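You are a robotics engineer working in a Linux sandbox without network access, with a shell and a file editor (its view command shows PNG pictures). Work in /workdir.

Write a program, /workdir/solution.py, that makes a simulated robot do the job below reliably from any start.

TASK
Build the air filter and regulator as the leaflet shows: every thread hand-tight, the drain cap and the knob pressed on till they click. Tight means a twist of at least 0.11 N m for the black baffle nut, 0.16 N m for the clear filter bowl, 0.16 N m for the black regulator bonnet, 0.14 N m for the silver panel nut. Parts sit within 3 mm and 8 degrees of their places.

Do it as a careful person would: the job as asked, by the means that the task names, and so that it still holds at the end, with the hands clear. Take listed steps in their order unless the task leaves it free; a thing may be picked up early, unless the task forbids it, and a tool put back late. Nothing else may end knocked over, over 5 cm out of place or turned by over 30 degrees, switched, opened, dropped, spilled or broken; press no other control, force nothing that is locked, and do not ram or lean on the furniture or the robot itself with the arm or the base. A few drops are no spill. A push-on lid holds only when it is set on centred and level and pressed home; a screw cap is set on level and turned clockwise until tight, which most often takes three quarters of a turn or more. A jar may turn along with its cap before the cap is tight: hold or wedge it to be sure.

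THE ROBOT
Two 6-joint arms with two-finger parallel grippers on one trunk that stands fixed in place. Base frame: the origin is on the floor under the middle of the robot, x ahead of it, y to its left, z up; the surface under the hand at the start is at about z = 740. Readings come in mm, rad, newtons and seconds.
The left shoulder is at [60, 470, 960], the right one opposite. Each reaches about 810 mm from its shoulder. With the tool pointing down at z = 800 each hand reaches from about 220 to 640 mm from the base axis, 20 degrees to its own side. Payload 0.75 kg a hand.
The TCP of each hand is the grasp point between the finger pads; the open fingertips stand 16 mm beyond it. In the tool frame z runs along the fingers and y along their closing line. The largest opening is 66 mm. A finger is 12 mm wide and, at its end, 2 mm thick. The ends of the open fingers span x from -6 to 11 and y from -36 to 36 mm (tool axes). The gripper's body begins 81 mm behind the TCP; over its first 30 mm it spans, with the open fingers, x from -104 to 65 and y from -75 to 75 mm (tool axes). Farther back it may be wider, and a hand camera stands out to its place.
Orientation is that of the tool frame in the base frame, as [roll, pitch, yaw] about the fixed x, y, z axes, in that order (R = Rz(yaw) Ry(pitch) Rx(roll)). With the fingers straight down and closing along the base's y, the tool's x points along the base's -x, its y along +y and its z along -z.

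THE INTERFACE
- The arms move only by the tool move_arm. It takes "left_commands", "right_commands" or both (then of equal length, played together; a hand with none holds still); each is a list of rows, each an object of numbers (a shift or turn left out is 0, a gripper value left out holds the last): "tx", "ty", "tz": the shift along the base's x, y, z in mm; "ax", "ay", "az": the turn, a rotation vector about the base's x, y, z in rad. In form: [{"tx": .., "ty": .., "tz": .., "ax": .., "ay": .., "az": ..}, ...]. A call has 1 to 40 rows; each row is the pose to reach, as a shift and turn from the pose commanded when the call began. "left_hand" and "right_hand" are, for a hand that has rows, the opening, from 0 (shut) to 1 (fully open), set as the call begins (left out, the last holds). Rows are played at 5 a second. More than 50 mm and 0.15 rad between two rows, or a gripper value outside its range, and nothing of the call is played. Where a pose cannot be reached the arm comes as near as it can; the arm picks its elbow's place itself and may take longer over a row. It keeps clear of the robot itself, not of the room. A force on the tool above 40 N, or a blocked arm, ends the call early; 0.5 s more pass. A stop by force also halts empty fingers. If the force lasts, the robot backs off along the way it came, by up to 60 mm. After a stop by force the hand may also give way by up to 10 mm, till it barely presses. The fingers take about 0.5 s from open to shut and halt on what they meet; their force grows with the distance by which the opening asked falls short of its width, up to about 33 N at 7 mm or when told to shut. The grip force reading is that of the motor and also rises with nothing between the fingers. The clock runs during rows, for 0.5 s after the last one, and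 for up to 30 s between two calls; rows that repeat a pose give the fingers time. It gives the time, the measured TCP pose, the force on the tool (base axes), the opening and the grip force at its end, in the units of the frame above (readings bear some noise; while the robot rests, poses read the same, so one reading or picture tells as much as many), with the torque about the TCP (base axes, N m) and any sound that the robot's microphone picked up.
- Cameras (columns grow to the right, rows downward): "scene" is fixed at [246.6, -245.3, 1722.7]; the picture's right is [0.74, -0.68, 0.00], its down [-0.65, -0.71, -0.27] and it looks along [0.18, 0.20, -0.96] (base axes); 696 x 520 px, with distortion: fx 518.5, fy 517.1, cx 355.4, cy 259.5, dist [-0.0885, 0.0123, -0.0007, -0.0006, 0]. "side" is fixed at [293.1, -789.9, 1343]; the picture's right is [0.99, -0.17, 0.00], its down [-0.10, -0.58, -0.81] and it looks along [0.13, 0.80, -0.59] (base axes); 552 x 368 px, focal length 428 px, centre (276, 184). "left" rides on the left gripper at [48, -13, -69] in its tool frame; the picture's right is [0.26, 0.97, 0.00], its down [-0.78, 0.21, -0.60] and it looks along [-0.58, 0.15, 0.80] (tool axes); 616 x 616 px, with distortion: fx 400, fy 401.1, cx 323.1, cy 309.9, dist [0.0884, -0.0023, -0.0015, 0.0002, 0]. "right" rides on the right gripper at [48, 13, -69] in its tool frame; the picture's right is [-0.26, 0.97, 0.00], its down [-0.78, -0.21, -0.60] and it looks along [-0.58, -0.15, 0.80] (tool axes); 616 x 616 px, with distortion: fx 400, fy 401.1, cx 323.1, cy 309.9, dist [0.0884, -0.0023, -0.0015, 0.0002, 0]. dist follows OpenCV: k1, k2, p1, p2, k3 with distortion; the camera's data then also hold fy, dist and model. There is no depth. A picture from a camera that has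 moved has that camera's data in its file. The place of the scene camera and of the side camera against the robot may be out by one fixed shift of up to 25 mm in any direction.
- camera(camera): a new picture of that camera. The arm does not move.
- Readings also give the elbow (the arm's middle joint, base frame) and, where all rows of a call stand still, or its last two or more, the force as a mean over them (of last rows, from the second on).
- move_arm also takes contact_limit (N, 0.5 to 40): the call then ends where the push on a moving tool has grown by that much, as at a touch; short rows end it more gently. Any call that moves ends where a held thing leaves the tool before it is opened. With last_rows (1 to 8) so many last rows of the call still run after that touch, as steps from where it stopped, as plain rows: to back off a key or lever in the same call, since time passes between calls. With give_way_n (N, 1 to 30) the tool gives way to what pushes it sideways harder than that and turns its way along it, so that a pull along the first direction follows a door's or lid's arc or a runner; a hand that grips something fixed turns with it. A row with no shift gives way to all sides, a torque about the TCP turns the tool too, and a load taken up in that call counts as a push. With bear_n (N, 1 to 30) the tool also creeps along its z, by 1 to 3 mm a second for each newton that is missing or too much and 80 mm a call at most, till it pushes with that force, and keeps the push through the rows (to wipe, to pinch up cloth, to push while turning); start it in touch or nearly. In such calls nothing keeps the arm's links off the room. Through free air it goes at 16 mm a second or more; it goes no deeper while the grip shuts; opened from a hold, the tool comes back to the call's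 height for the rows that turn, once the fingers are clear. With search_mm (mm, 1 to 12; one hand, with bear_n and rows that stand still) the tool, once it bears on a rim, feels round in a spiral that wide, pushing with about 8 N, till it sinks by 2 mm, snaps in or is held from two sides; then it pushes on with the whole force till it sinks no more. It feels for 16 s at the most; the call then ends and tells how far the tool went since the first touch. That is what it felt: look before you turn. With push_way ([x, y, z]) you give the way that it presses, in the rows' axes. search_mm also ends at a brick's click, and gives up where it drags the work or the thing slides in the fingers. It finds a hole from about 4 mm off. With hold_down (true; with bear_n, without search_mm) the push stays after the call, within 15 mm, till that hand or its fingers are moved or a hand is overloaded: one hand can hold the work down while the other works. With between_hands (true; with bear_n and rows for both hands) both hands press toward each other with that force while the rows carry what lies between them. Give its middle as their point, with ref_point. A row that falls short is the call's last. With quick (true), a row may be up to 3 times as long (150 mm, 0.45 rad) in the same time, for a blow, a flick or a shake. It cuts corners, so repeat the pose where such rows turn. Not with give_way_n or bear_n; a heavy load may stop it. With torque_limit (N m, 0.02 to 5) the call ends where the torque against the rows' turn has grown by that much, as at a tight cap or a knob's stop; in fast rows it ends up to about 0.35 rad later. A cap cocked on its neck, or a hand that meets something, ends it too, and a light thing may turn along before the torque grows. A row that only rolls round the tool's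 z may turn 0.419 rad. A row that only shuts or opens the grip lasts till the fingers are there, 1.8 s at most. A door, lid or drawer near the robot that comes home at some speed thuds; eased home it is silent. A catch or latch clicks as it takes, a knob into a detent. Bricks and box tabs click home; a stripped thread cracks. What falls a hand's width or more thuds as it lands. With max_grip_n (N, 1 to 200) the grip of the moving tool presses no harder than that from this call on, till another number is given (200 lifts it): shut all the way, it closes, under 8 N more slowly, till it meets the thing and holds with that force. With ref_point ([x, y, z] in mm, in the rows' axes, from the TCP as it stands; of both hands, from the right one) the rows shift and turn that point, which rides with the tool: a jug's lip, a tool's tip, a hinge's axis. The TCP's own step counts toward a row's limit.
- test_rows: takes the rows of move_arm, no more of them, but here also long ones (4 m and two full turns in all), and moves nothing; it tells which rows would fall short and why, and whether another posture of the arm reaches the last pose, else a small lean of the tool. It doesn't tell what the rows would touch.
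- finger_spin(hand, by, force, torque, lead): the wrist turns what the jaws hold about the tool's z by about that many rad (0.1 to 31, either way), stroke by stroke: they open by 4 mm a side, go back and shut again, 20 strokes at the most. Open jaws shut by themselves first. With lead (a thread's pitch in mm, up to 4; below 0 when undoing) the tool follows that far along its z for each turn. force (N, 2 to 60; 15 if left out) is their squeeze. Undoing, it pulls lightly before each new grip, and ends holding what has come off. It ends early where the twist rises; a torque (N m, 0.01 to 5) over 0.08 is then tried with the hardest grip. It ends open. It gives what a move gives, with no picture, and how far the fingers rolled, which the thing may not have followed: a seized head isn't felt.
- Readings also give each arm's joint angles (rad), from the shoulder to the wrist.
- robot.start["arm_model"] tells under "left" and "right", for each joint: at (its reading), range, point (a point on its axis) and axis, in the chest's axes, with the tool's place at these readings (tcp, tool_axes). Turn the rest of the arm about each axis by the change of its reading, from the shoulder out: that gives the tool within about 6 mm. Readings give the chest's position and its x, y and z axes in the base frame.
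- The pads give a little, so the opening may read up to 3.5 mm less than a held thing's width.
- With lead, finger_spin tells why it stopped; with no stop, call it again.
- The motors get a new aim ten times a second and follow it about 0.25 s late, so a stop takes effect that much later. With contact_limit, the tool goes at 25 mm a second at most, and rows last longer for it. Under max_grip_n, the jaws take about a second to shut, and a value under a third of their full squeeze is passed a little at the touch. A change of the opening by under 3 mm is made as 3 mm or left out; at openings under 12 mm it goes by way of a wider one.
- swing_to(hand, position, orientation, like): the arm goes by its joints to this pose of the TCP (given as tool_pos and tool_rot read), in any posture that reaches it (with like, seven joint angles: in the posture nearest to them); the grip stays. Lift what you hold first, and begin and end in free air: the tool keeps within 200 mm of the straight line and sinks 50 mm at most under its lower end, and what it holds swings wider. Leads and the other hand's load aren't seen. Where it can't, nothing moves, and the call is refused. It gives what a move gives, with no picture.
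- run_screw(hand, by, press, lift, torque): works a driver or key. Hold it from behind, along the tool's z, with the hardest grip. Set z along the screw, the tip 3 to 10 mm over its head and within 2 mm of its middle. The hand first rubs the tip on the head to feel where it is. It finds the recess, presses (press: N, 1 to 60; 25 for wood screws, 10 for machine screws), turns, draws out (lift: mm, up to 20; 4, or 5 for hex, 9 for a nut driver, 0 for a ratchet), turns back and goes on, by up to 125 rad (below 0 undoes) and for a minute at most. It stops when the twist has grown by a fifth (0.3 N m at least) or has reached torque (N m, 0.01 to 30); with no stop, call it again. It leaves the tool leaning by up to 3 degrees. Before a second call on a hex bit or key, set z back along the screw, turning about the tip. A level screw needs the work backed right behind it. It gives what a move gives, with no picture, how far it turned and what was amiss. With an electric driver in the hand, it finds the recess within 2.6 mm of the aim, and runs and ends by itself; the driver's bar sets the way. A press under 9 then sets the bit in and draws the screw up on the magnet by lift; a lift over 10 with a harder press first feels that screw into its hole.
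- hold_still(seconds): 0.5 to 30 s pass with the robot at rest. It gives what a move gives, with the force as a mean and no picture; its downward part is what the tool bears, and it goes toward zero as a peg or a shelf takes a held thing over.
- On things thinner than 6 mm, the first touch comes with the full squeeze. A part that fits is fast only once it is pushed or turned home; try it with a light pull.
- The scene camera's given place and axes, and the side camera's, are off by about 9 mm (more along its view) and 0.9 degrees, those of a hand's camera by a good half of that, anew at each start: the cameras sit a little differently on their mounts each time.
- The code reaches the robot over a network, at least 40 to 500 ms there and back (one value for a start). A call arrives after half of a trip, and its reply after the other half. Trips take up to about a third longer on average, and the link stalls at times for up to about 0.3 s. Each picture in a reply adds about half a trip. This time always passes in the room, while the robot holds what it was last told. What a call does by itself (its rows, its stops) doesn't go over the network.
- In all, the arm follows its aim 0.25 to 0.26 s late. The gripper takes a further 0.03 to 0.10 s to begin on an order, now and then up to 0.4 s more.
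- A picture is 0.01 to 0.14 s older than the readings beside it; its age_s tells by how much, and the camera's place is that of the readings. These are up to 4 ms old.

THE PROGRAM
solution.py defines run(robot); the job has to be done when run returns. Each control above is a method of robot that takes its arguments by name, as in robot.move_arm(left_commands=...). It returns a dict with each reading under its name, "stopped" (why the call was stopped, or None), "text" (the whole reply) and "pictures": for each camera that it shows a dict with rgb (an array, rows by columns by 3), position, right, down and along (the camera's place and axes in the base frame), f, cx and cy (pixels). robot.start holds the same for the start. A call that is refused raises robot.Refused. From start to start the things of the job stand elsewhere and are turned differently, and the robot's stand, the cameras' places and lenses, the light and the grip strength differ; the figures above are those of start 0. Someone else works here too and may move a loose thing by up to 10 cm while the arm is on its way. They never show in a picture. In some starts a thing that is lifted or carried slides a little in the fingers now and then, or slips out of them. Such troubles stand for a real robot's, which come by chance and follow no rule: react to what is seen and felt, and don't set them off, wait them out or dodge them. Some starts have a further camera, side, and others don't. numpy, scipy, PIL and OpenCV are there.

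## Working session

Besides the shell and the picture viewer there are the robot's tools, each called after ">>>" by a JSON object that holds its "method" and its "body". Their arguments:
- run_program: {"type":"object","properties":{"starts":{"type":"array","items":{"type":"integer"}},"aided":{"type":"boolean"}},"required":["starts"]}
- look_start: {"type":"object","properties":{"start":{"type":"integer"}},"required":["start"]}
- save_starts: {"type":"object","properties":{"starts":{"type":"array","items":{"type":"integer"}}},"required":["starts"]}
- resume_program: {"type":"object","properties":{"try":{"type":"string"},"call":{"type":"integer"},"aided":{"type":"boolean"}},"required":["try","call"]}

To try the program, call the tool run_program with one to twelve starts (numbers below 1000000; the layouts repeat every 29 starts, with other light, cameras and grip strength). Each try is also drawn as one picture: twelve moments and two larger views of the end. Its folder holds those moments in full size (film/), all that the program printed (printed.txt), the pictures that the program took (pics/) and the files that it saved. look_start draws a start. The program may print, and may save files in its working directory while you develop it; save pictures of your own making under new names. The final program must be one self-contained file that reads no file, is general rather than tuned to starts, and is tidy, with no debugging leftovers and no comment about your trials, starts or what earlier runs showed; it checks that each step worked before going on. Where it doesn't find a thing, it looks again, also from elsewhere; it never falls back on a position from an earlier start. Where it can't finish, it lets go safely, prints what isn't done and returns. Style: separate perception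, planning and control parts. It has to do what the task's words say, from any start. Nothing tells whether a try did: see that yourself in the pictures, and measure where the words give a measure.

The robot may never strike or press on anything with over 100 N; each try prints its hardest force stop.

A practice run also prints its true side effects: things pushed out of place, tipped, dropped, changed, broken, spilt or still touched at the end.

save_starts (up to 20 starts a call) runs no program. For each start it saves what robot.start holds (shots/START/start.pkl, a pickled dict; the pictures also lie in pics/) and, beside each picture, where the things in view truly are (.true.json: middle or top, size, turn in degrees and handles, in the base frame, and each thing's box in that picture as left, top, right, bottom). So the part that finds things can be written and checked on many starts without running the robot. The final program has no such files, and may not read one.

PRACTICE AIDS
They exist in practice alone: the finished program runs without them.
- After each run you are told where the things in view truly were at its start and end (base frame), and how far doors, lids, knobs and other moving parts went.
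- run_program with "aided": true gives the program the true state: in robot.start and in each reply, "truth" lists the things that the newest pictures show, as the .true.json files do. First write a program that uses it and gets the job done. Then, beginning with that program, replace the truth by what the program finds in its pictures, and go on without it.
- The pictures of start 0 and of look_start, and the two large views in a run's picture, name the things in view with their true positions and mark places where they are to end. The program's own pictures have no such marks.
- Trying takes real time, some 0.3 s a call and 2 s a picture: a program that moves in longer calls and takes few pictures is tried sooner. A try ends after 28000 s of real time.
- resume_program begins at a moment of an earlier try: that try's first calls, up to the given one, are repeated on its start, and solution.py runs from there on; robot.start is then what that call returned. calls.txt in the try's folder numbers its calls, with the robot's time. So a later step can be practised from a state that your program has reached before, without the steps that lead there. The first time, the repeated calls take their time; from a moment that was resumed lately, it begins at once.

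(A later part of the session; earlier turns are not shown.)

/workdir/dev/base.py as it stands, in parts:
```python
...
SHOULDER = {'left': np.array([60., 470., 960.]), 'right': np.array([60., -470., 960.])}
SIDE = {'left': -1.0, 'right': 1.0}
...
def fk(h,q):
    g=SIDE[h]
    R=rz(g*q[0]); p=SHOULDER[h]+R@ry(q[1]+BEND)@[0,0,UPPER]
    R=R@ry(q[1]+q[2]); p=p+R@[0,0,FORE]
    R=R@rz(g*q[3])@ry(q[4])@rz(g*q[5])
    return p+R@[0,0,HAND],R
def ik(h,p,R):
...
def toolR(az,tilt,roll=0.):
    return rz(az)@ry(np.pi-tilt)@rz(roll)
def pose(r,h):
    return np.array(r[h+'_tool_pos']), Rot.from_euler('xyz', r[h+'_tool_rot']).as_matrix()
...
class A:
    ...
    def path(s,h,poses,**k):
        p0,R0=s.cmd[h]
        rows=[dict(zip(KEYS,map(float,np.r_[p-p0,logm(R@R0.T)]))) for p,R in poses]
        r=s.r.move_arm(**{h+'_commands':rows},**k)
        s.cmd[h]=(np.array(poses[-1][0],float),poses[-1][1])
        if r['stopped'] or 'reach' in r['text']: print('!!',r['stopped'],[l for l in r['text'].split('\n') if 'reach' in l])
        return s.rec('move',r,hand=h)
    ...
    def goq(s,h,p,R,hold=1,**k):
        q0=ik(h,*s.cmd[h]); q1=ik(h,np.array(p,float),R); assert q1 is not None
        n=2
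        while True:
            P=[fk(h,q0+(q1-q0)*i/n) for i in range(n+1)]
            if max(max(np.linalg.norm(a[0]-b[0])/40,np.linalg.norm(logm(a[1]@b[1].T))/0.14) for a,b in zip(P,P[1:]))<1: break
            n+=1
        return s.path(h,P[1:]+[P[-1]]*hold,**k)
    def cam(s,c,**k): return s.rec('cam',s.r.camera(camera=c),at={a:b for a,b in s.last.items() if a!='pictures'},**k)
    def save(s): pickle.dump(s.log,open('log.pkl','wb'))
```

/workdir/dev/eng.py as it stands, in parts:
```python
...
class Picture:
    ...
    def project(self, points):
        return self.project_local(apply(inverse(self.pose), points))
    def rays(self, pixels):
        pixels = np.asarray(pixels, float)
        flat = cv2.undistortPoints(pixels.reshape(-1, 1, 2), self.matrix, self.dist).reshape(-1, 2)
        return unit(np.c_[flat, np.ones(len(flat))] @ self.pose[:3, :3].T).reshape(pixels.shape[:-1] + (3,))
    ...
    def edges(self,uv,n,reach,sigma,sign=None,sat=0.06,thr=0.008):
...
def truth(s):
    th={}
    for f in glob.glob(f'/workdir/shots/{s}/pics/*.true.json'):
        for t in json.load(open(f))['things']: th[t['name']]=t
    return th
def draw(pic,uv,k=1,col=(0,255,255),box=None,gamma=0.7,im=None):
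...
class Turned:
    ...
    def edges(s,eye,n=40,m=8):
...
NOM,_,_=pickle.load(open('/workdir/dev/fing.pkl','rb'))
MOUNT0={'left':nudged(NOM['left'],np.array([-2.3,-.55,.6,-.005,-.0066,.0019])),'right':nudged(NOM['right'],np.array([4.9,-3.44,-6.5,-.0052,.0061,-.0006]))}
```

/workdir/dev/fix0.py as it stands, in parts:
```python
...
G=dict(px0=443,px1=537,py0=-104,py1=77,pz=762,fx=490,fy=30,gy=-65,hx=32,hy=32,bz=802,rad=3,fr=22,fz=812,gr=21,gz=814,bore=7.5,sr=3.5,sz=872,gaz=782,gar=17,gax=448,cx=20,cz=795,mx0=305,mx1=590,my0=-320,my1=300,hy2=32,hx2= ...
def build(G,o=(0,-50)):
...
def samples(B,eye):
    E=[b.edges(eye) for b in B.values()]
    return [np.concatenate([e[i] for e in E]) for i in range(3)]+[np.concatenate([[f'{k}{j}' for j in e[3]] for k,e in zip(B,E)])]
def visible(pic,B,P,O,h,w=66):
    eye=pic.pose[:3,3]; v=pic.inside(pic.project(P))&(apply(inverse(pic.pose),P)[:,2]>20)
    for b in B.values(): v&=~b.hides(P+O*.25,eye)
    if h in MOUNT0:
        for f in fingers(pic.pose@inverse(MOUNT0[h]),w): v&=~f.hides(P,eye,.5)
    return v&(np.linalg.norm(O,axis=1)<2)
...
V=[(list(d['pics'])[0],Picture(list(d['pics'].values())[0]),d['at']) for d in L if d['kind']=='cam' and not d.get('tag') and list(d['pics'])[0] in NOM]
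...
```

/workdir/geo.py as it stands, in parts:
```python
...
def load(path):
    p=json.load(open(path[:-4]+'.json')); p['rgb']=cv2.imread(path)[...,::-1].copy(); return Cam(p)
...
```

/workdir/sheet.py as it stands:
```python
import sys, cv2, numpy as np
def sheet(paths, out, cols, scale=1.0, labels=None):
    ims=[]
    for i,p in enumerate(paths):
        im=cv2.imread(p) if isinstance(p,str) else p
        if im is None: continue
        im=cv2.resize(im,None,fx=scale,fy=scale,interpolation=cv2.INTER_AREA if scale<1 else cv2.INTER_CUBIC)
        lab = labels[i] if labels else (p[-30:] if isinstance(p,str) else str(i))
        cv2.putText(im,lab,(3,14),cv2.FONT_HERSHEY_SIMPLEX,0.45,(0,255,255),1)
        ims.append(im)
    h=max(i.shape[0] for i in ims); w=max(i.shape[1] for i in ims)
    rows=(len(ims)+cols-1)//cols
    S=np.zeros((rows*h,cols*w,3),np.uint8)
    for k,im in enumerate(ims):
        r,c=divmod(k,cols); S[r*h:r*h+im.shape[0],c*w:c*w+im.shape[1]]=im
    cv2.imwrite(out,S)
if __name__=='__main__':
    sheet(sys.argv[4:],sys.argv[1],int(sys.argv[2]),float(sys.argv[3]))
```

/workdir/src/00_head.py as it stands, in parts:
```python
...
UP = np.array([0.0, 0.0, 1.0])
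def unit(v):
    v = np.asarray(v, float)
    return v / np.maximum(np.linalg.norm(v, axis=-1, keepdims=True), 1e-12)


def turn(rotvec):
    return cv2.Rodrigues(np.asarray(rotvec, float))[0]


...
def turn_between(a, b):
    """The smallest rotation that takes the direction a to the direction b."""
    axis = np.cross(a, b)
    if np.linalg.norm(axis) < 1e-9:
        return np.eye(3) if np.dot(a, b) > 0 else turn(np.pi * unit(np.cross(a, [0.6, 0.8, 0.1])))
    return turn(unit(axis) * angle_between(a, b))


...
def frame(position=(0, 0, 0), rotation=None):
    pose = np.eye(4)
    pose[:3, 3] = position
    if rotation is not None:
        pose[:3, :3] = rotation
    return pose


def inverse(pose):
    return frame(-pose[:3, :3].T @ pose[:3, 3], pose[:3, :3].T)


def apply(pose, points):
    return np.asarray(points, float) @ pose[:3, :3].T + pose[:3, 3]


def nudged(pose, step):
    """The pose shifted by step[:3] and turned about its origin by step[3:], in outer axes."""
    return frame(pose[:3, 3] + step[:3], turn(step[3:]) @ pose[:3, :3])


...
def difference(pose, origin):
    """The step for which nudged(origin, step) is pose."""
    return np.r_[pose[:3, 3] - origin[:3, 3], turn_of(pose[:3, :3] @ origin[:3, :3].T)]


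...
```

View /workdir/v/a.png

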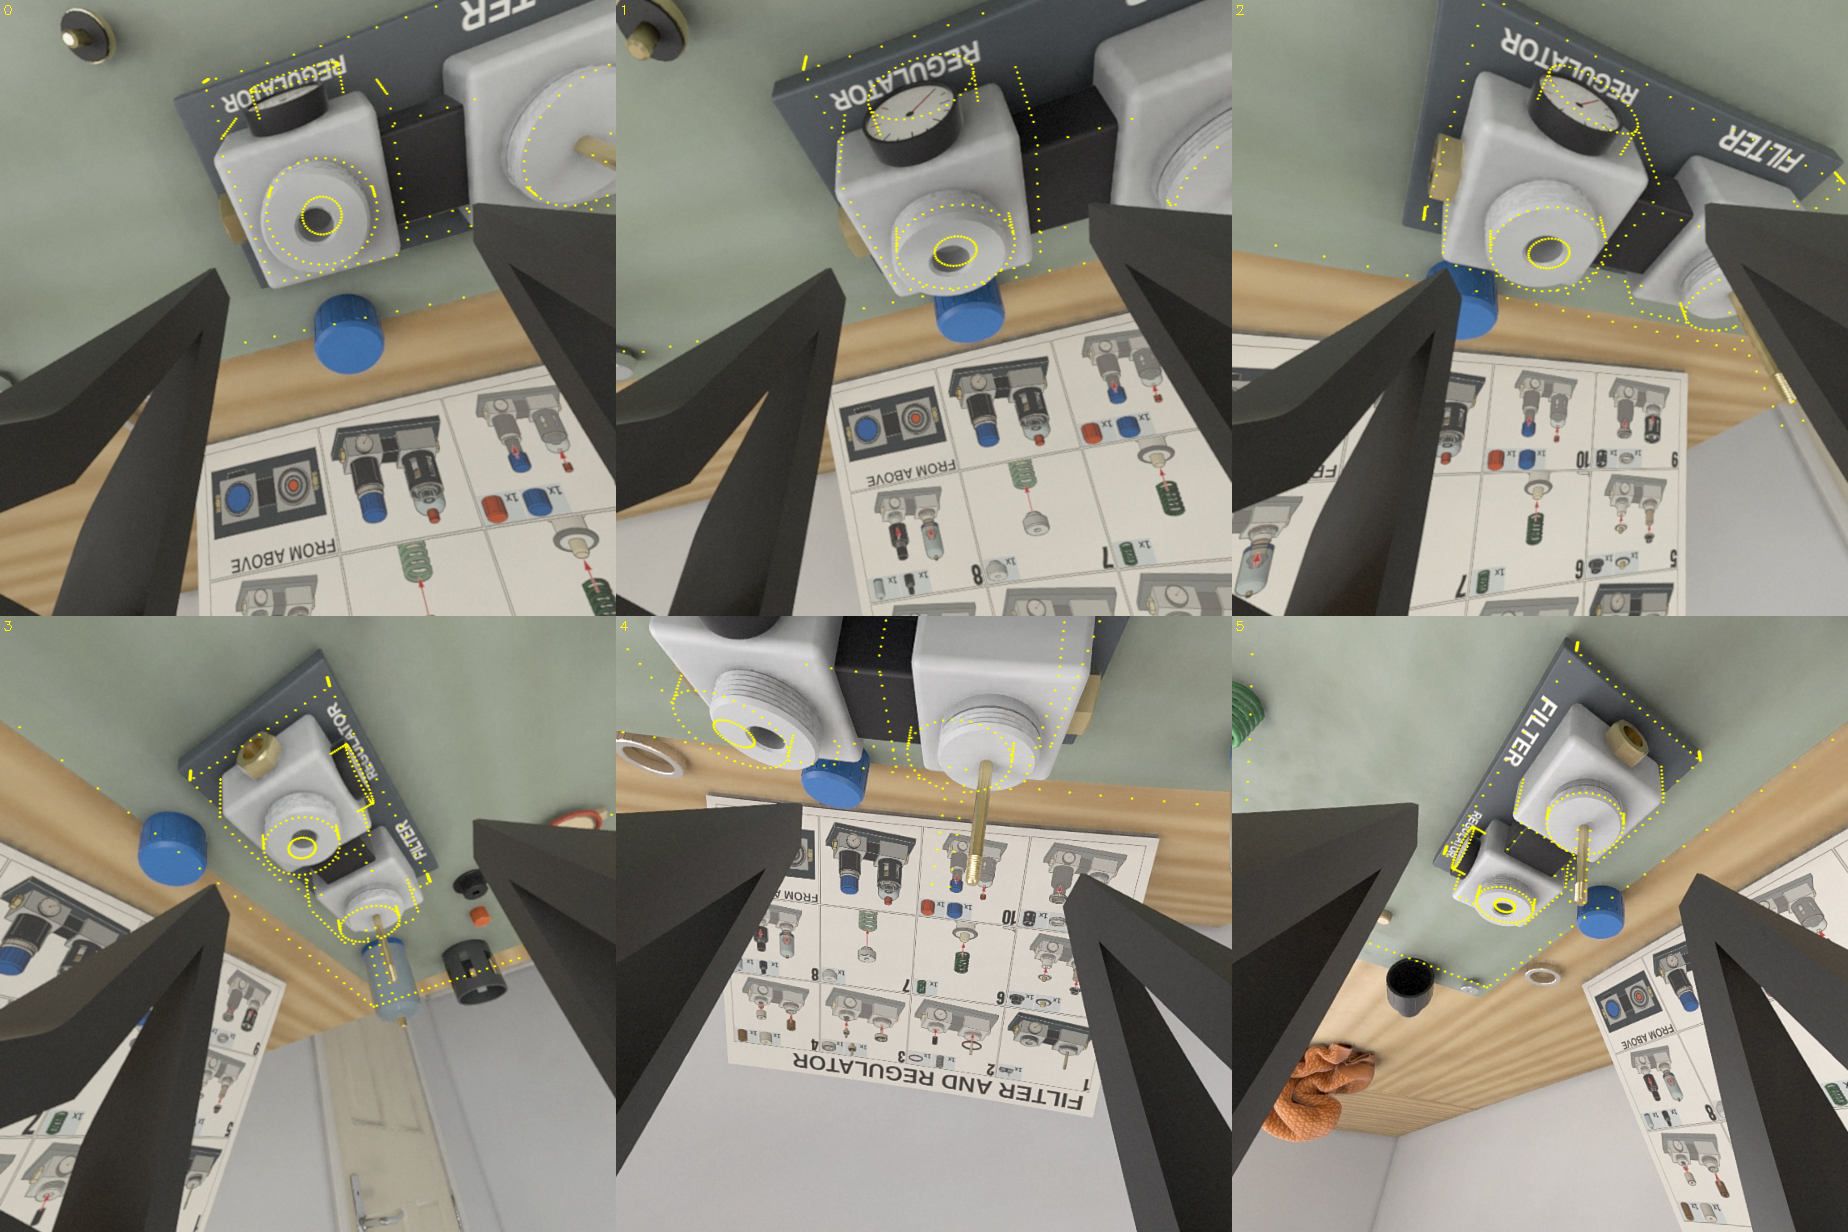

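```bash
cd /workdir; cat > dev/ba.py <<'E'
from eng import *
def look(pic,P,T):
    uv=pic.project(P); t=unit(pic.project(P+T*.1)-uv); return uv,np.c_[-t[:,1],t[:,0]]
def coarse(pic,P,T,R=40,blur=2.):
    uv,n=look(pic,P,T)
    gx=cv2.Sobel(pic.tones,cv2.CV_32F,1,0,scale=1/8); gy=cv2.Sobel(pic.tones,cv2.CV_32F,0,1,scale=1/8)
    ang=np.arctan2(n[:,1],n[:,0])%np.pi; k=np.round(ang/np.pi*8).astype(int)%8
    mag=np.sqrt((gx**2+gy**2).sum(2))+1e-6
    S=np.zeros((2*R+1,2*R+1))
    for j in range(8):
        a=j*np.pi/8; e=np.linalg.norm(gx*np.cos(a)+gy*np.sin(a),axis=2)
        m=np.minimum(mag/.02,1)*(e/mag)**8
        m=np.pad(cv2.GaussianBlur(m.astype('f4'),(0,0),blur),R)
        for u,v in np.round(uv[k==j]).astype(int): S+=m[v:v+2*R+1,u:u+2*R+1]
    dv,du=np.array(np.unravel_index(S.argmax(),S.shape))-R
    c=uv.mean(0); pic.pose=frame(pic.pose[:3,3],turn_between(pic.rays(c+[du,dv]),pic.rays(c))@pic.pose[:3,:3])
def adjust(views,G,free,build,samples,visible,sched,prior=None,S0=np.r_[[8]*3,[.06]*3],verbose=True,gsig=5):
    G0=dict(G); prior=prior or [v[1].pose.copy() for v in views]
    for reach,shape in sched:
        fr=free if shape else []
        B=build(G); Bd=[build({**G,k:G[k]+1e-3}) for k in fr]
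        H=np.eye(len(fr))/gsig**2; b=np.array([(G[k]-G0[k])/gsig**2 for k in fr]); back=[]; st=[]
        for (h,p,*_),p0 in zip(views,prior):
            eye=p.pose[:3,3]; P,T,O,ID=samples(B,eye); v=visible(p,B,P,O,h); P,T=P[v],T[v]
            uv,n=look(p,P,T); off,w=p.edges(uv,n,reach,reach*.6)
            W=w/np.sqrt(1+(off/(reach/5))**2)/.5
            J=lambda Q,e:((p.project(Q)-uv)*n).sum(1)/e*W
            Jg=np.array([J(samples(bb,eye)[0][v],1e-3) for bb in Bd]).reshape(len(fr),len(P)).T
            Jx=np.array([J(apply(p.pose@inverse(nudged(p.pose,e*1e-4)),P),1e-4) for e in np.eye(6)]).T
            r=-off*W; x=difference(p.pose,p0)
            Hx=np.linalg.inv(Jx.T@Jx+np.diag(1/S0**2)); bx=Jx.T@r+x/S0**2
            H+=Jg.T@Jg-Jg.T@Jx@Hx@Jx.T@Jg; b=b+Jg.T@r-Jg.T@Jx@Hx@bx; back.append((Hx,bx,Jx.T@Jg)); st.append(((abs(off)<.7)&(w>0)).mean() if len(off) else 0)
        dg=-np.linalg.solve(H,b) if fr else np.zeros(0)
        for k,d in zip(fr,dg): G[k]+=d
        for (h,p,*_),(Hx,bx,C) in zip(views,back): p.pose=nudged(p.pose,-Hx@(bx+C@dg))
    if verbose: print({k:round(float(G[k]),2) for k in free}); print(np.array(st))
    return st
E
cat > dev/fix1.py <<'E'
from fix0 import *
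from ba import *
G.update(px0=439,px1=541,py0=-110,py1=75,mx1=592,gy=-66,gax=447,gar=16,sz=876,hy2=30,hx2=30,hx=31,hy=31,gaz=784,bz=803,bz2=803,fz=815,gz=815)
read=[]
for h,p,_ in V: p.pose=p.pose@inverse(NOM[h])@MOUNT0[h]; read.append(p.pose.copy())
B=build(G)
for h,p,_ in V:
    P,T,O,ID=samples(B,p.pose[:3,3]); v=visible(p,B,P,O,h); coarse(p,P[v],T[v],55,3.)
free=[k for k in G if k not in('fx','fy')]
adjust(V,G,free,build,samples,visible,[(12,0)]*3+[(12,1)]*5+[(8,1)]*4+[(5,1)]*4+[(3,1)]*4,read)
pickle.dump((G,[p.pose for _,p,_ in V],read),open('dev/fix.pkl','wb'))
B=build(G); ims=[]
for i in (0,2,8,15,20,27):
    h,p,_=V[i]
    P,T,O,ID=samples(B,p.pose[:3,3]); ims.append(draw(p,p.project(P[visible(p,B,P,O,h)]),box=(0,0,616,420)))
sheet(ims,'v/a.png',3,1)
E
time python3 dev/fix1.py
```

```text
{'px0': 440.93, 'px1': 538.83, 'py0': -110.75, 'py1': 76.26, 'pz': 767.0, 'gy': -64.73, 'hx': 31.61, 'hy': 31.67, 'bz': 803.08, 'rad': 3.97, 'fr': 21.25, 'fz': 815.39, 'gr': 21.15, 'gz': 815.86, 'bore': 6.89, 'sr': 2.81, 'sz': 876.02, 'gaz': 786.72, 'gar': 15.55, 'gax': 449.18, 'cx': 19.12, 'cz': 796.29, 'mx0': 309.22, 'mx1': 593.9, 'my0': -308.13, 'my1': 309.13, 'hy2': 31.71, 'hx2': 31.56, 'bz2': 803.24}
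[0.71 0.77 0.73 0.78 0.69 0.71 0.73 0.78 0.76 0.76 0.75 0.75 0.72 0.74 0.72 0.67 0.72 0.66 0.82 0.81 0.8  0.78 0.81 0.85 0.74 0.76 0.8  0.77 0.79 0.8 ]
real	0m48.230s
user	0m47.876s
sys	0m0.512s
```

View /workdir/v/a.png

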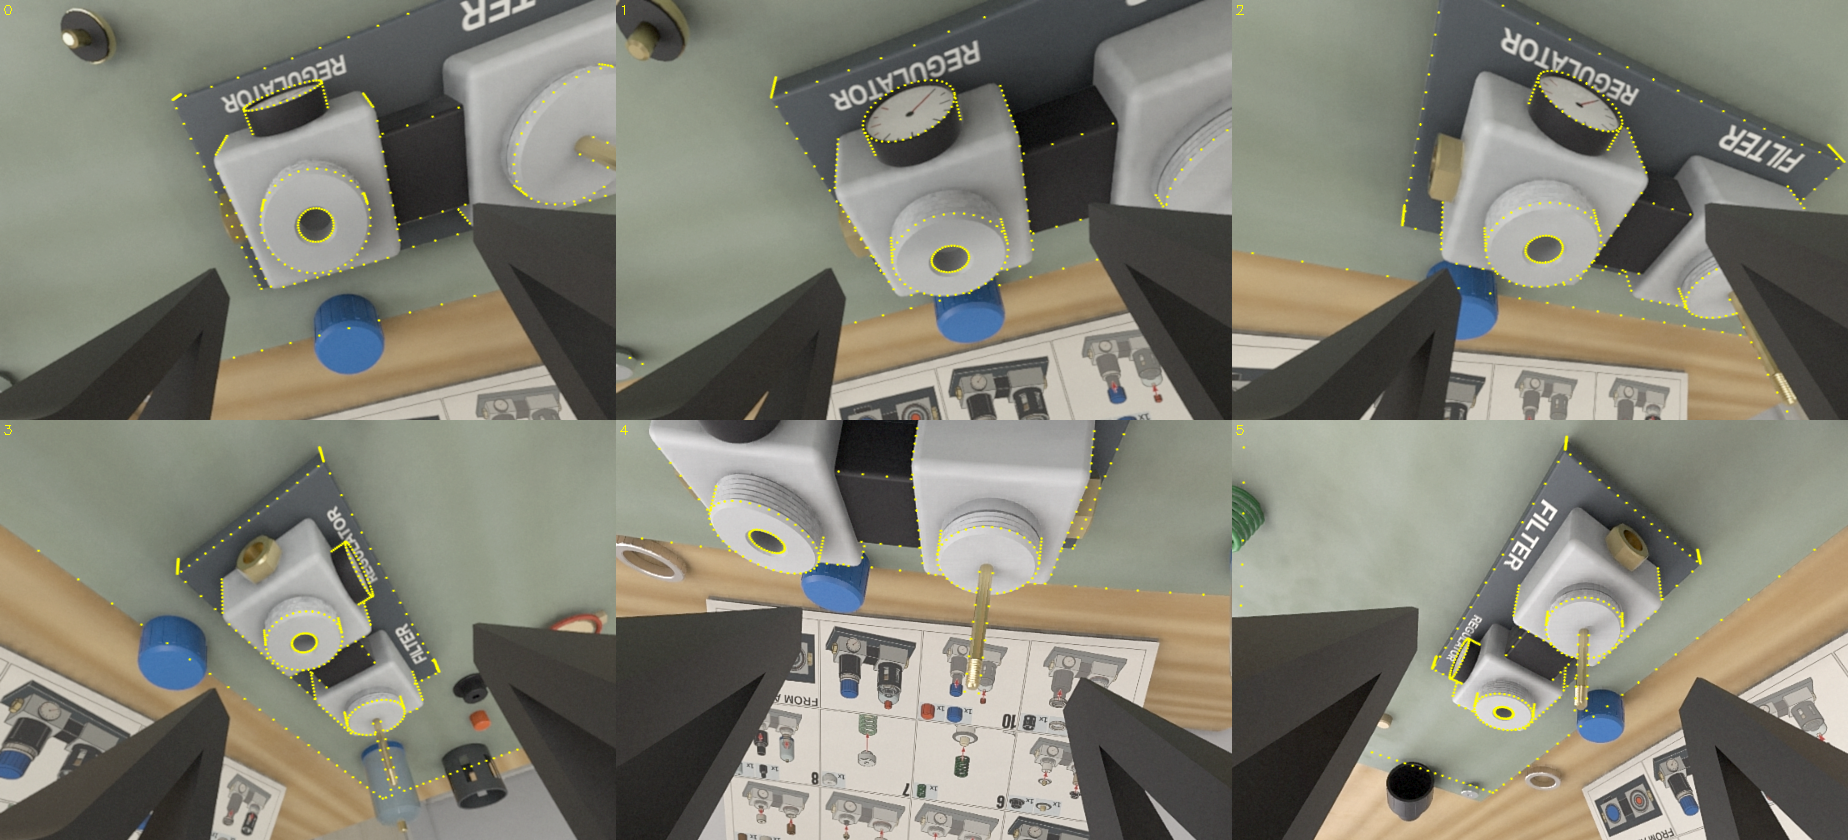

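```bash
cd /workdir; cat > dev/fix2.py <<'E'
from fix0 import *
import base
G,poses,read=pickle.load(open('dev/fix.pkl','rb'))
c=np.array([490,-20,752.])
for hand in ('right','left'):
  D=[]
  for (h,p,at),T,R in zip(V,poses,read):
    if h!=hand: continue
    T=T.copy(); T[:3,3]=c+(T[:3,3]-c)*1.012
    t=T@inverse(MOUNT0[h]); r=R@inverse(MOUNT0[h])
    q=base.ik(h,r[:3,3],r[:3,:3]); qt=base.ik(h,t[:3,3],t[:3,:3]); d=difference(t,r)
    print(h[0],q,d[:3].round(1),np.degrees(d[3:]).round(1),'tool',(r[:3,:3].T@d[:3]).round(1),np.degrees(r[:3,:3].T@d[3:]).round(1),'dq',np.degrees(qt-q).round(1) if qt is not None else None)
E
python3 dev/fix2.py
```

```text
r [0.71 0.81 0.89 0.   1.44 0.7 ] [-3.6  0.1  4.7] [ 2.2 -0.1 -1.9] tool [ 3.6  0.1 -4.7] [-2.2 -0.1  1.9] dq [-0.3 -2.4  3.7  1.6 -2.8  1.3]
r [ 0.75  0.77  0.79 -0.    1.62  0.75] [-3.   0.7  4.9] [ 2.   0.1 -1.9] tool [ 3.2  0.6 -4.8] [-2.   0.2  1.8] dq [-0.3 -2.   2.7  1.6 -2.   1.5]
r [ 0.83  0.61  1.39 -0.31  0.96  0.98] [-4.1  1.5  4.2] [ 2.3  0.3 -2.3] tool [ 2.5  1.5 -5.4] [-1.4  0.3  2.9] dq [-0.  -1.2  1.2  1.3 -1.   2.1]
r [ 0.93  0.46  1.41 -0.31  1.09  1.03] [-4.2  1.3  4.8] [ 2.6  0.6 -1.8] tool [ 2.3  1.2 -5.9] [-1.8  0.6  2.5] dq [-0.1 -1.4  1.2  1.7 -1.2  1.5]
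r [ 0.96  0.46  1.66 -0.86  0.77  1.52] [-5.7  0.9  2.5] [ 2.7  1.1 -1.4] tool [ 2.8  0.9 -5.6] [-1.1  1.1  2.8] dq [ 0.1 -1.1  0.9  1.9 -0.8  1.4]
r [ 1.11  0.35  1.75 -0.83  0.9   1.58] [-5.7  1.   3.3] [ 2.7  1.6 -1.4] tool [ 2.3  0.9 -6.2] [-1.2  1.6  2.7] dq [-0.  -1.2  0.5  2.4 -0.8  0.8]
r [0.71 0.78 0.95 0.01 1.41 0.  ] [-2.8 -0.3  4.4] [ 2.2 -0.1 -1.9] tool [ 2.3  1.7 -4.3] [-1.6 -1.5  1.9] dq [-0.4 -2.2  3.2  1.6 -2.5  1.2]
r [0.72 0.66 0.97 0.01 1.54 0.02] [-2.4  0.1  5.5] [ 1.9  0.1 -2. ] tool [ 1.9  1.7 -5.4] [-1.6 -1.2  1.9] dq [-0.4 -1.7  1.9  1.6 -1.4  1.4]
r [ 0.7   0.51  1.54  0.02  0.78 -0.02] [-2.1 -1.   5.9] [ 2.3  0.2 -2.2] tool [ 0.3  0.7 -6.3] [-1.2 -1.4  2.7] dq [-0.4 -1.6  1.8  1.9 -1.6  0.9]
r [0.73 0.27 1.7  0.01 0.85 0.02] [-2.  -0.7  6.1] [ 2.4  0.4 -2.1] tool [-0.   0.8 -6.4] [-1.3 -1.3  2.6] dq [-0.5 -1.4  1.2  1.9 -1.1  0.9]
r [ 0.7   0.28  1.94  0.07  0.22 -0.06] [-1.4 -3.2  6.4] [ 2.6  0.5 -2.1] tool [-1.8 -1.5 -6.9] [-0.4 -1.4  3. ] dq [-0.4 -1.4  1.4  3.9 -1.3 -1.1]
r [ 0.74  0.05  2.16 -0.05  0.25  0.08] [-1.3 -2.4  7.1] [ 2.6  0.7 -1.9] tool [-2.5 -0.9 -7.1] [-0.7 -1.2  3. ] dq [-0.6 -1.5  0.9  4.3 -0.6 -1.7]
r [ 0.7   0.77  0.96  0.01  1.42 -0.6 ] [-2.3 -0.5  4.1] [ 2. -0. -2.] tool [ 1.1  2.1 -4.1] [-0.5 -2.   1.9] dq [-0.5 -1.9  2.8  1.6 -2.2  1.2]
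r [ 0.68  0.65  1.01  0.01  1.53 -0.61] [-2.2 -0.5  4.8] [ 1.9 -0.  -1.9] tool [ 1.2  2.2 -4.6] [-0.6 -1.9  1.8] dq [-0.5 -1.8  2.2  1.6 -1.7  1.3]
r [ 0.58  0.56  1.46  0.31  0.92 -0.88] [-0.3 -2.2  5.5] [ 1.8 -0.  -2.5] tool [ 0.3 -0.  -5.9] [ 0.3 -1.8  2.4] dq [-0.6 -1.5  1.9  1.7 -1.6  0.7]
r [ 0.52  0.34  1.6   0.31  1.01 -0.91] [-0.3 -2.   5.4] [ 1.8  0.  -2.3] tool [ 0.1 -0.  -5.8] [ 0.3 -1.8  2.3] dq [-0.7 -1.3  1.4  1.6 -1.2  0.7]
r [ 0.46  0.39  1.76  0.89  0.7  -1.47] [ 1.6 -5.7  4.8] [ 1.3  0.4 -2.7] tool [ 0.8 -2.9 -6.9] [ 1.2 -1.2  2.5] dq [-0.7 -1.2  1.5  2.1 -1.   0.2]
r [ 0.34  0.22  1.94  0.87  0.78 -1.53] [ 1.7 -5.8  5.8] [ 1.1  0.4 -2.8] tool [ 0.3 -2.9 -7.8] [ 1.2 -1.1  2.5] dq [-0.9 -1.3  1.   1.3 -0.6  1. ]
l [ 0.98  0.92  0.66 -0.24  1.32  0.81] [-2.2 -7.3  3.3] [ 0.8 -2.1 -0.4] tool [-0.5 -7.6 -3.3] [-1.  -1.9  0.8] dq [ 1.3  1.3 -2.8 -2.3  1.1  0.5]
l [ 1.05  0.8   0.76 -0.26  1.37  0.87] [-1.5 -7.4  3.7] [ 0.6 -2.  -0.5] tool [-1.3 -7.5 -3.6] [-0.8 -1.8  0.8] dq [ 1.1  1.5 -3.  -2.1  1.3  0.2]
l [ 1.1   0.69  1.21 -0.68  0.91  1.22] [ -4.6 -10.7   4.9] [ 0.5 -1.7 -1.4] tool [ -1.4 -11.3  -5.5] [ 0.3 -1.6  1.6] dq [ 1.3  0.7 -1.6 -1.7  0.7 -0.1]
l [ 1.21  0.56  1.33 -0.7   0.98  1.31] [-3.6 -9.9  5.1] [ 0.1 -1.7 -1.6] tool [ -2.3 -10.4  -5. ] [ 0.7 -1.7  1.5] dq [ 1.1  0.6 -1.4 -1.7  0.1 -0.1]
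l [ 0.9   0.74  0.98 -0.06  1.09  0.22] [-2.3 -6.2  1.9] [ 1.  -2.  -0.7] tool [-2.8 -6.2 -1. ] [-1.6 -0.9  1.3] dq [ 1.2  0.5 -1.  -2.5  0.2  0.9]
l [ 0.93  0.57  1.15 -0.07  1.11  0.25] [-1.5 -6.4  2.6] [ 0.9 -1.9 -0.7] tool [-3.6 -5.8 -1.5] [-1.6 -0.8  1.2] dq [ 1.2  0.6 -1.3 -2.3  0.4  0.9]
l [ 0.93  0.5   1.53 -0.3   0.47  0.45] [-5.2 -9.1  2.9] [ 0.7 -1.5 -1.6] tool [ -3.4 -10.3  -1.1] [-0.2 -0.6  2.2] dq [ 1.3  0.3 -0.9 -2.2  0.4  0.7]
l [ 0.99  0.28  1.75 -0.38  0.48  0.56] [-4.5 -9.   3.4] [ 0.5 -1.5 -1.7] tool [-4.  -9.7 -1.1] [-0.  -0.8  2.2] dq [ 1.3  0.4 -0.9 -2.1  0.3  0.6]
l [ 0.8   0.74  0.98  0.17  1.12 -0.46] [-1.9 -4.8  0.7] [ 1.3 -1.8 -0.6] tool [-3.8 -3.5  0.6] [-1.8  0.6  1.2] dq [ 1.2  0.3 -0.9 -2.5  0.1  1.1]
l [ 0.78  0.57  1.17  0.17  1.13 -0.47] [-1.9 -4.2  0.7] [ 1.3 -1.9 -0.6] tool [-3.3 -3.3  0.4] [-1.9  0.6  1.2] dq [ 1.3  0.1 -0.4 -2.6 -0.2  1.1]
l [ 0.73  0.52  1.49  0.58  0.61 -0.88] [-4.6 -5.2 -0.3] [ 1.6 -1.4 -1.1] tool [-2.3 -6.1  2.4] [-0.8  1.1  2. ] dq [ 1.3  0.1 -0.6 -3.6 -0.1  2.1]
l [ 0.68  0.3   1.72  0.62  0.62 -0.95] [-4.  -5.2  0. ] [ 1.6 -1.3 -1.1] tool [-2.7 -5.6  2.3] [-0.8  1.1  1.9] dq [ 1.4  0.1 -0.6 -3.6 -0.2  2.3]
```

```bash
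cd /workdir; cat > dev/fix3.py <<'E'
from fix0 import *
import base
G,poses,read=pickle.load(open('dev/fix.pkl','rb'))
c=np.array([490,-20,752.])
def model(h,q,x,sg):
    a=q[1]+.196; b=q[1]+q[2]; R=base.fk(h,q)[1]
    zr=R[:2,2]@[np.cos(q[0]),base.SIDE[h]*np.sin(q[0])]
    t2=np.sin(a)*1.+np.sin(b)*.6+zr*.15; t3=np.sin(b)*.6+zr*.15
    dq=x[:6]+np.array([0,x[15]*t2,x[16]*t3,0,x[17]*zr,0])+x[18:24]*sg
    p,R=base.fk(h,q+dq); return frame(p+x[12:15],R)@frame(x[6:9],turn(x[9:12]))
for name,S in (('joints',np.r_[[.03]*6,[1e-3]*3,[1e-5]*3,[1e-3]*3,[1e-5]*3,[1e-5]*6]),('+tool',np.r_[[.03]*6,[3]*3,[.02]*3,[1e-3]*3,[1e-5]*3,[1e-5]*6]),('+base',np.r_[[.03]*6,[3]*3,[.02]*3,[4]*3,[1e-5]*3,[1e-5]*6]),('+sag',np.r_[[.03]*6,[3]*3,[.02]*3,[4]*3,[.02]*3,[1e-5]*6]),('+lash',np.r_[[.03]*6,[3]*3,[.02]*3,[4]*3,[.02]*3,[.01]*6])):
 for hand in ('right','left'):
  D=[]
  for (h,p,at),T,R,d in zip(V,poses,read,[d for d in L if d['kind']=='cam' and not d.get('tag')]):
    if h!=hand: continue
    T=T.copy(); T[:3,3]=c+(T[:3,3]-c)*1.012
    t=T@inverse(MOUNT0[h]); r=R@inverse(MOUNT0[h]); q=base.ik(h,r[:3,3],r[:3,:3])
    sg=np.sign(base.ik(h,*d['cmd'][h])+[0,.009,.011,0,0,0]-q)
    D.append((q,t,sg))
  W=np.r_[[.4]*3,[.002]*3]
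  f=lambda x:np.r_[np.concatenate([difference(model(hand,q,x,sg),t)/W for q,t,sg in D]),x/S]
  r=least_squares(f,np.zeros(24),x_scale=S); x=r.x; e=r.fun[:-24].reshape(-1,6)*W
  print(name,hand,'rms',e[:,:3].std(0),np.degrees(e[:,3:].std(0)),'dq',np.degrees(x[:6]),'tool',x[6:9],np.degrees(x[9:12]),'base',x[12:15],'sag',np.degrees(x[15:18]),'lash',np.degrees(x[18:]))
E
python3 dev/fix3.py
```

```text
joints right rms [1.19 1.94 1.29] [0.1  0.11 0.22] dq [-0.3  -1.4   1.48  1.47 -1.4   1.4 ] tool [ 0. -0. -0.] [-0.  0.  0.] base [-0. -0.  0.] sag [ 0.  0. -0.] lash [-0.  0. -0. -0.  0.  0.]
joints left rms [0.47 0.92 0.35] [0.12 0.16 0.16] dq [ 1.21  0.27 -0.6  -2.38 -0.2   0.85] tool [-0. -0. -0.] [-0.  0. -0.] base [ 0. -0.  0.] sag [-0. -0.  0.] lash [ 0. -0.  0.  0. -0.  0.]
+tool right rms [0.69 0.98 1.53] [0.11 0.18 0.13] dq [-0.33 -0.9   0.75  1.38 -1.14  0.99] tool [ 2.71  0.26 -1.51] [-0.2   0.03  0.44] base [-0. -0.  0.] sag [ 0.  0. -0.] lash [ 0.  0. -0. -0.  0.  0.]
+tool left rms [0.34 0.3  0.23] [0.1  0.07 0.08] dq [ 1.01  0.41 -0.56 -2.27 -0.47  0.45] tool [-0.35 -1.88 -1.8 ] [-0.16  0.31 -0.2 ] base [ 0. -0.  0.] sag [-0. -0.  0.] lash [ 0. -0.  0. -0.  0.  0.]
+base right rms [0.4  0.37 0.69] [0.13 0.16 0.12] dq [-0.39  0.21 -0.54  1.36 -1.06  0.95] tool [ 1.24  0.64 -1.47] [-0.22  0.13  0.42] base [-5.3  -4.08  2.34] sag [-0. -0.  0.] lash [ 0.  0.  0. -0.  0.  0.]
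+base left rms [0.28 0.2  0.2 ] [0.08 0.06 0.05] dq [ 0.86  0.3  -0.14 -2.28 -0.65  0.38] tool [ 1.   -1.14  0.1 ] [-0.07  0.18 -0.17] base [-0.81 -2.6   3.69] sag [ 0. -0.  0.] lash [ 0.  0. -0.  0.  0.  0.]
+sag right rms [0.39 0.38 0.69] [0.14 0.16 0.12] dq [-0.39  0.24 -0.28  1.37 -1.07  0.96] tool [ 1.25  0.64 -1.36] [-0.22  0.13  0.42] base [-5.42 -4.21  2.5 ] sag [-0.   -0.52  0.06] lash [ 0.  0.  0. -0.  0.  0.]
+sag left rms [0.28 0.21 0.2 ] [0.07 0.06 0.05] dq [ 0.86  0.22 -0.02 -2.28 -0.73  0.39] tool [ 1.15 -1.07  0.36] [-0.07  0.19 -0.17] base [-0.86 -2.64  3.96] sag [ 0.05 -0.18  0.19] lash [ 0.  0. -0.  0.  0.  0.]
+lash right rms [0.41 0.42 0.6 ] [0.13 0.16 0.11] dq [-0.37  0.3  -0.39  1.34 -1.09  0.97] tool [ 1.24  0.83 -1.3 ] [-0.25  0.14  0.43] base [-5.34 -4.45  2.64] sag [-0.03 -0.35  0.13] lash [ 0.    0.02  0.02 -0.01  0.07  0.01]
+lash left rms [0.28 0.2  0.19] [0.07 0.06 0.05] dq [ 0.87  0.22 -0.06 -2.3  -0.72  0.4 ] tool [ 1.15 -1.19  0.29] [-0.07  0.2  -0.18] base [-0.65 -2.52  3.65] sag [ 0.03 -0.12  0.21] lash [ 0.01 -0.   -0.01  0.01  0.01  0.02]
```

```bash
cd /workdir
cat > dev/e3.py <<'E'
def look(a,h,target,az,tilt,dist,tag,up=0.25):
    R=toolR(az,tilt); c=np.array([48,13 if h=='right' else -13,-69.])
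    d=-c/np.linalg.norm(c)+np.array([up,0,up*.7]); d/=np.linalg.norm(d)
    p=np.array(target,float)-R@(c+d*dist)
    q=ik(h,p,R)
    if q is None or q[4]<0.05 or q[2]>2.9: print('skip',h,tag,az,tilt,dist); return
    a.goq(h,p+[0,0,50],R) if ik(h,p+[0,0,50],R) is not None else 0
    a.goq(h,p+[0,0,8],R,hold=3); a.cam(h,tag=tag)
    a.goq(h,p+[0,0,50],R) if ik(h,p+[0,0,50],R) is not None else 0
def run(robot):
    a=A(robot)
    T={t['name']:t for t in robot.start['truth']} if isinstance(robot.start['truth'],list) else None
    print(str(robot.start['truth'])[:600])
    a.goq('left',[250,330,1050],toolR(0,0))
    for h,names in (('right',['main spring','poppet','small valve','valve seat','diaphragm','bonnet','button','panel','knob']),('left',['seal','vane','element','baffle','drain','guard','clear'])):
        for n in names:
            t=[v for k,v in T.items() if n in k][0]; P=np.array(t['centre']); big=max(t['size'])>55
            az=np.arctan2(P[1]-SHOULDER[h][1],P[0]-SHOULDER[h][0])
            for da,tilt in ((0,0.0),(-0.6,0.4),(0.6,0.4),(0,0.65)):
                if n=='knob' : da=da*.3-.7
                look(a,h,P+[0,0,25 if tilt>.5 else 0],az+da,tilt,190 if big else (140 if tilt<.3 else 160),n)
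        a.goq(h,[250,330*(1 if h=='left' else -1),1050],toolR(0,0))
    a.save()
E
cat dev/base.py dev/e3.py > solution.py
```

```text
(no output)
```

>>> {"method": "run_program", "body": {"starts": [0], "aided": true}}

```text
start 0: the program ran to its end; ended at 294 s after 233 calls; force stops 0; side effects: none; picture: runs/007_start0/film.png
truly, at the start (base frame, mm): red bowl seal middle [345.0, 70.0, 761.0], turned -90.0 degrees; white swirl vane middle [345.0, 150.0, 758.0], turned -90.0 degrees; bronze filter element middle [345.0, 225.0, 768.0], turned -90.0 degrees; black bowl guard middle [465.0, 225.0, 782.0], turned -90.0 degrees; small valve spring middle [379.0, -295.0, 763.0], turned -123.0 degrees; brass poppet middle [414.0, -179.0, 767.0], turned 104.0 degrees; white valve seat middle [345.0, -350.0, 763.0], turned -90.0 degrees; black diaphragm middle [285.0, -377.0, 755.0], turned -58.0 degrees; green main spring middle [308.0, -112.0, 768.0], turned 42.0 degrees; steel spring button middle [562.0, -354.0, 759.0], turned 127.0 degrees; black baffle nut middle [423.0, 87.0, 759.0], turned -124.0 degrees; clear filter bowl middle [540.0, 140.0, 800.0], turned -90.0 degrees; orange drain cap middle [430.0, 145.0, 759.0], turned -90.0 degrees; black regulator bonnet middle [499.0, -386.0, 778.0], turned -69.0 degrees; silver panel nut middle [631.0, -289.0, 745.0], turned -159.0 degrees; blue adjusting knob middle [587.0, -120.0, 767.0], turned -140.0 degrees
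truly, at the end (base frame, mm): red bowl seal middle [345.0, 70.0, 761.0], turned -90.0 degrees; white swirl vane middle [345.0, 150.0, 758.0], turned -90.0 degrees; bronze filter element middle [345.0, 225.0, 768.0], turned -90.0 degrees; black bowl guard middle [465.0, 225.0, 782.0], turned -90.0 degrees; small valve spring middle [379.0, -295.0, 763.0], turned -123.0 degrees; brass poppet middle [414.0, -179.0, 767.0], turned 104.0 degrees; white valve seat middle [345.0, -350.0, 763.0], turned -90.0 degrees; black diaphragm middle [285.0, -377.0, 755.0], turned -58.0 degrees; green main spring middle [308.0, -112.0, 768.0], turned 42.0 degrees; steel spring button middle [562.0, -354.0, 759.0], turned 127.0 degrees; black baffle nut middle [423.0, 87.0, 759.0], turned -124.0 degrees; clear filter bowl middle [540.0, 140.0, 800.0], turned -90.0 degrees; orange drain cap middle [430.0, 145.0, 759.0], turned -90.0 degrees; black regulator bonnet middle [499.0, -386.0, 778.0], turned -69.0 degrees; silver panel nut middle [631.0, -289.0, 745.0], turned -159.0 degrees; blue adjusting knob middle [587.0, -120.0, 767.0], turned -140.0 degrees
[{'name': 'red bowl seal', 'centre': [345.0, 70.0, 761.0], 'size': [50.0, 50.0, 5.0], 'yaw': -90.0, 'tilt': 0, 'foot_top_z': [759.0, 764.0]}, {'name': 'white swirl vane', 'centre': [345.0, 150.0, 758.0], 'size': [33.0, 31.0, 12.0], 'yaw': -90.0, 'tilt': 0, 'foot_top_z': [752.0, 764.0]}, {'name': 'bronze filter element', 'centre': [345.0, 225.0, 768.0], 'size': [26.0, 25.0, 32.0], 'yaw': -90.0, 'tilt': 0, 'foot_top_z': [752.0, 784.0]}, {'name': 'black bowl guard', 'centre': [465.0, 225.0, 782.0], 'size': [57.0, 57.0, 60.0], 'yaw': -90.0, 'tilt': 0, 'foot_top_z': [752.0, 812.0]}, {'name': 'small
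skip right main spring 0.9649612188181924 0.65 160
skip right poppet 0.6880325929697064 0.65 160
!! None ["right hand out of reach, approached as far as the arm can: row 1 (row 1: the arm can't take that pose from this posture; short by 6.0 mm and 0.017 rad)"]
skip right diaphragm 0.3919475254685127 0.65 160
skip right panel 0.3069681043213842 0.0 140
skip right knob -0.11375101148959954 0.0 140
skip left vane -0.843184994168386 0.65 160
```

```bash
cd /workdir; cat > dev/parts0.py <<'E'
import sys; sys.path[:0]=['/workdir/dev','/workdir']
from eng import *
from sheet import sheet
import base,os
def model(h,q,x):
    p,R=base.fk(h,q+x[:6]); return frame(p+x[12:15],R)@frame(x[6:9],turn(x[9:12]))
if not os.path.exists('dev/cal0.pkl'):
    from fix0 import V
    G,poses,read=pickle.load(open('dev/fix.pkl','rb')); c=np.array([490,-20,752.]); CAL={}
    S=np.r_[[.03]*6,[3]*3,[.02]*3,[2]*3]; W=np.r_[[.4]*3,[.002]*3]
    for hand in NOM:
        D=[]
        for (h,p,at),T,R in zip(V,poses,read):
            if h!=hand: continue
            T=T.copy(); T[:3,3]=c+(T[:3,3]-c)*1.012; r=R@inverse(MOUNT0[h]); D.append((base.ik(h,r[:3,3],r[:3,:3]),T@inverse(MOUNT0[h])))
        CAL[hand]=least_squares(lambda x:np.r_[np.concatenate([difference(model(hand,q,x),t)/W for q,t in D]),x/S],np.zeros(15),x_scale=S).x
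    pickle.dump(CAL,open('dev/cal0.pkl','wb'))
CAL=pickle.load(open('dev/cal0.pkl','rb'))
TR=truth(0)
def tr(n): return [v for k,v in TR.items() if n in k][0]
PV={}
for d in pickle.load(open('runs/007_start0/log.pkl','rb')):
    if d['kind']=='cam':
        h=list(d['pics'])[0]; p=Picture(d['pics'][h]); r=p.pose@inverse(NOM[h])
        p.pose=model(h,base.ik(h,r[:3,3],r[:3,:3]),CAL[h])@MOUNT0[h]; PV.setdefault(d['tag'],[]).append((h,p))
def facing(p,c,half,size=300,gamma=.6):
    """virtual upright camera looking at c"""
    e=p.pose[:3,3]; z=unit(c-e); x=unit(np.cross(z,UP)); y=np.cross(z,x)
    g=(np.arange(size)+.5)/size*2*half-half
    uv=p.project(c+g[None,:,None]*x+g[:,None,None]*y).astype('f4')
    im=cv2.remap(p.rgb,uv[...,0],uv[...,1],cv2.INTER_CUBIC)[...,::-1]
    im=(255*(im/255.)**gamma).astype('u1').copy()
    def to(P):
        d=P-e; q=e+d*(np.linalg.norm(c-e)/(d@z))[:,None]-c
        return (np.c_[q@x,q@y]+half)/(2*half)*size-.5
    return im,to,np.degrees(np.arcsin(-z[2]))
if __name__=='__main__':
    ims=[];lab=[]
    for n in sys.argv[1:]:
        t=tr(n); half=max(t['size'])*.72+2
        vs=PV[n]; vs=[vs[0],vs[1],vs[-1]]
        for h,p in vs:
            im,to,el=facing(p,np.array(t['centre']),half); ims.append(im); lab.append(f'{n} el{el:.0f} w{2*half:.0f}')
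    sheet(ims,'v/a.png',6,1,lab)
E
python3 dev/parts0.py 'main spring' poppet 'small valve' 'valve seat' diaphragm bonnet button panel knob seal vane element baffle drain guard clear; python3 -c "
import cv2; im=cv2.imread('/workdir/v/a.png'); cv2.imwrite('/workdir/v/a.png',im[:1200]); cv2.imwrite('/workdir/v/b.png',im[1200:])"
```

```text
(no output)
```

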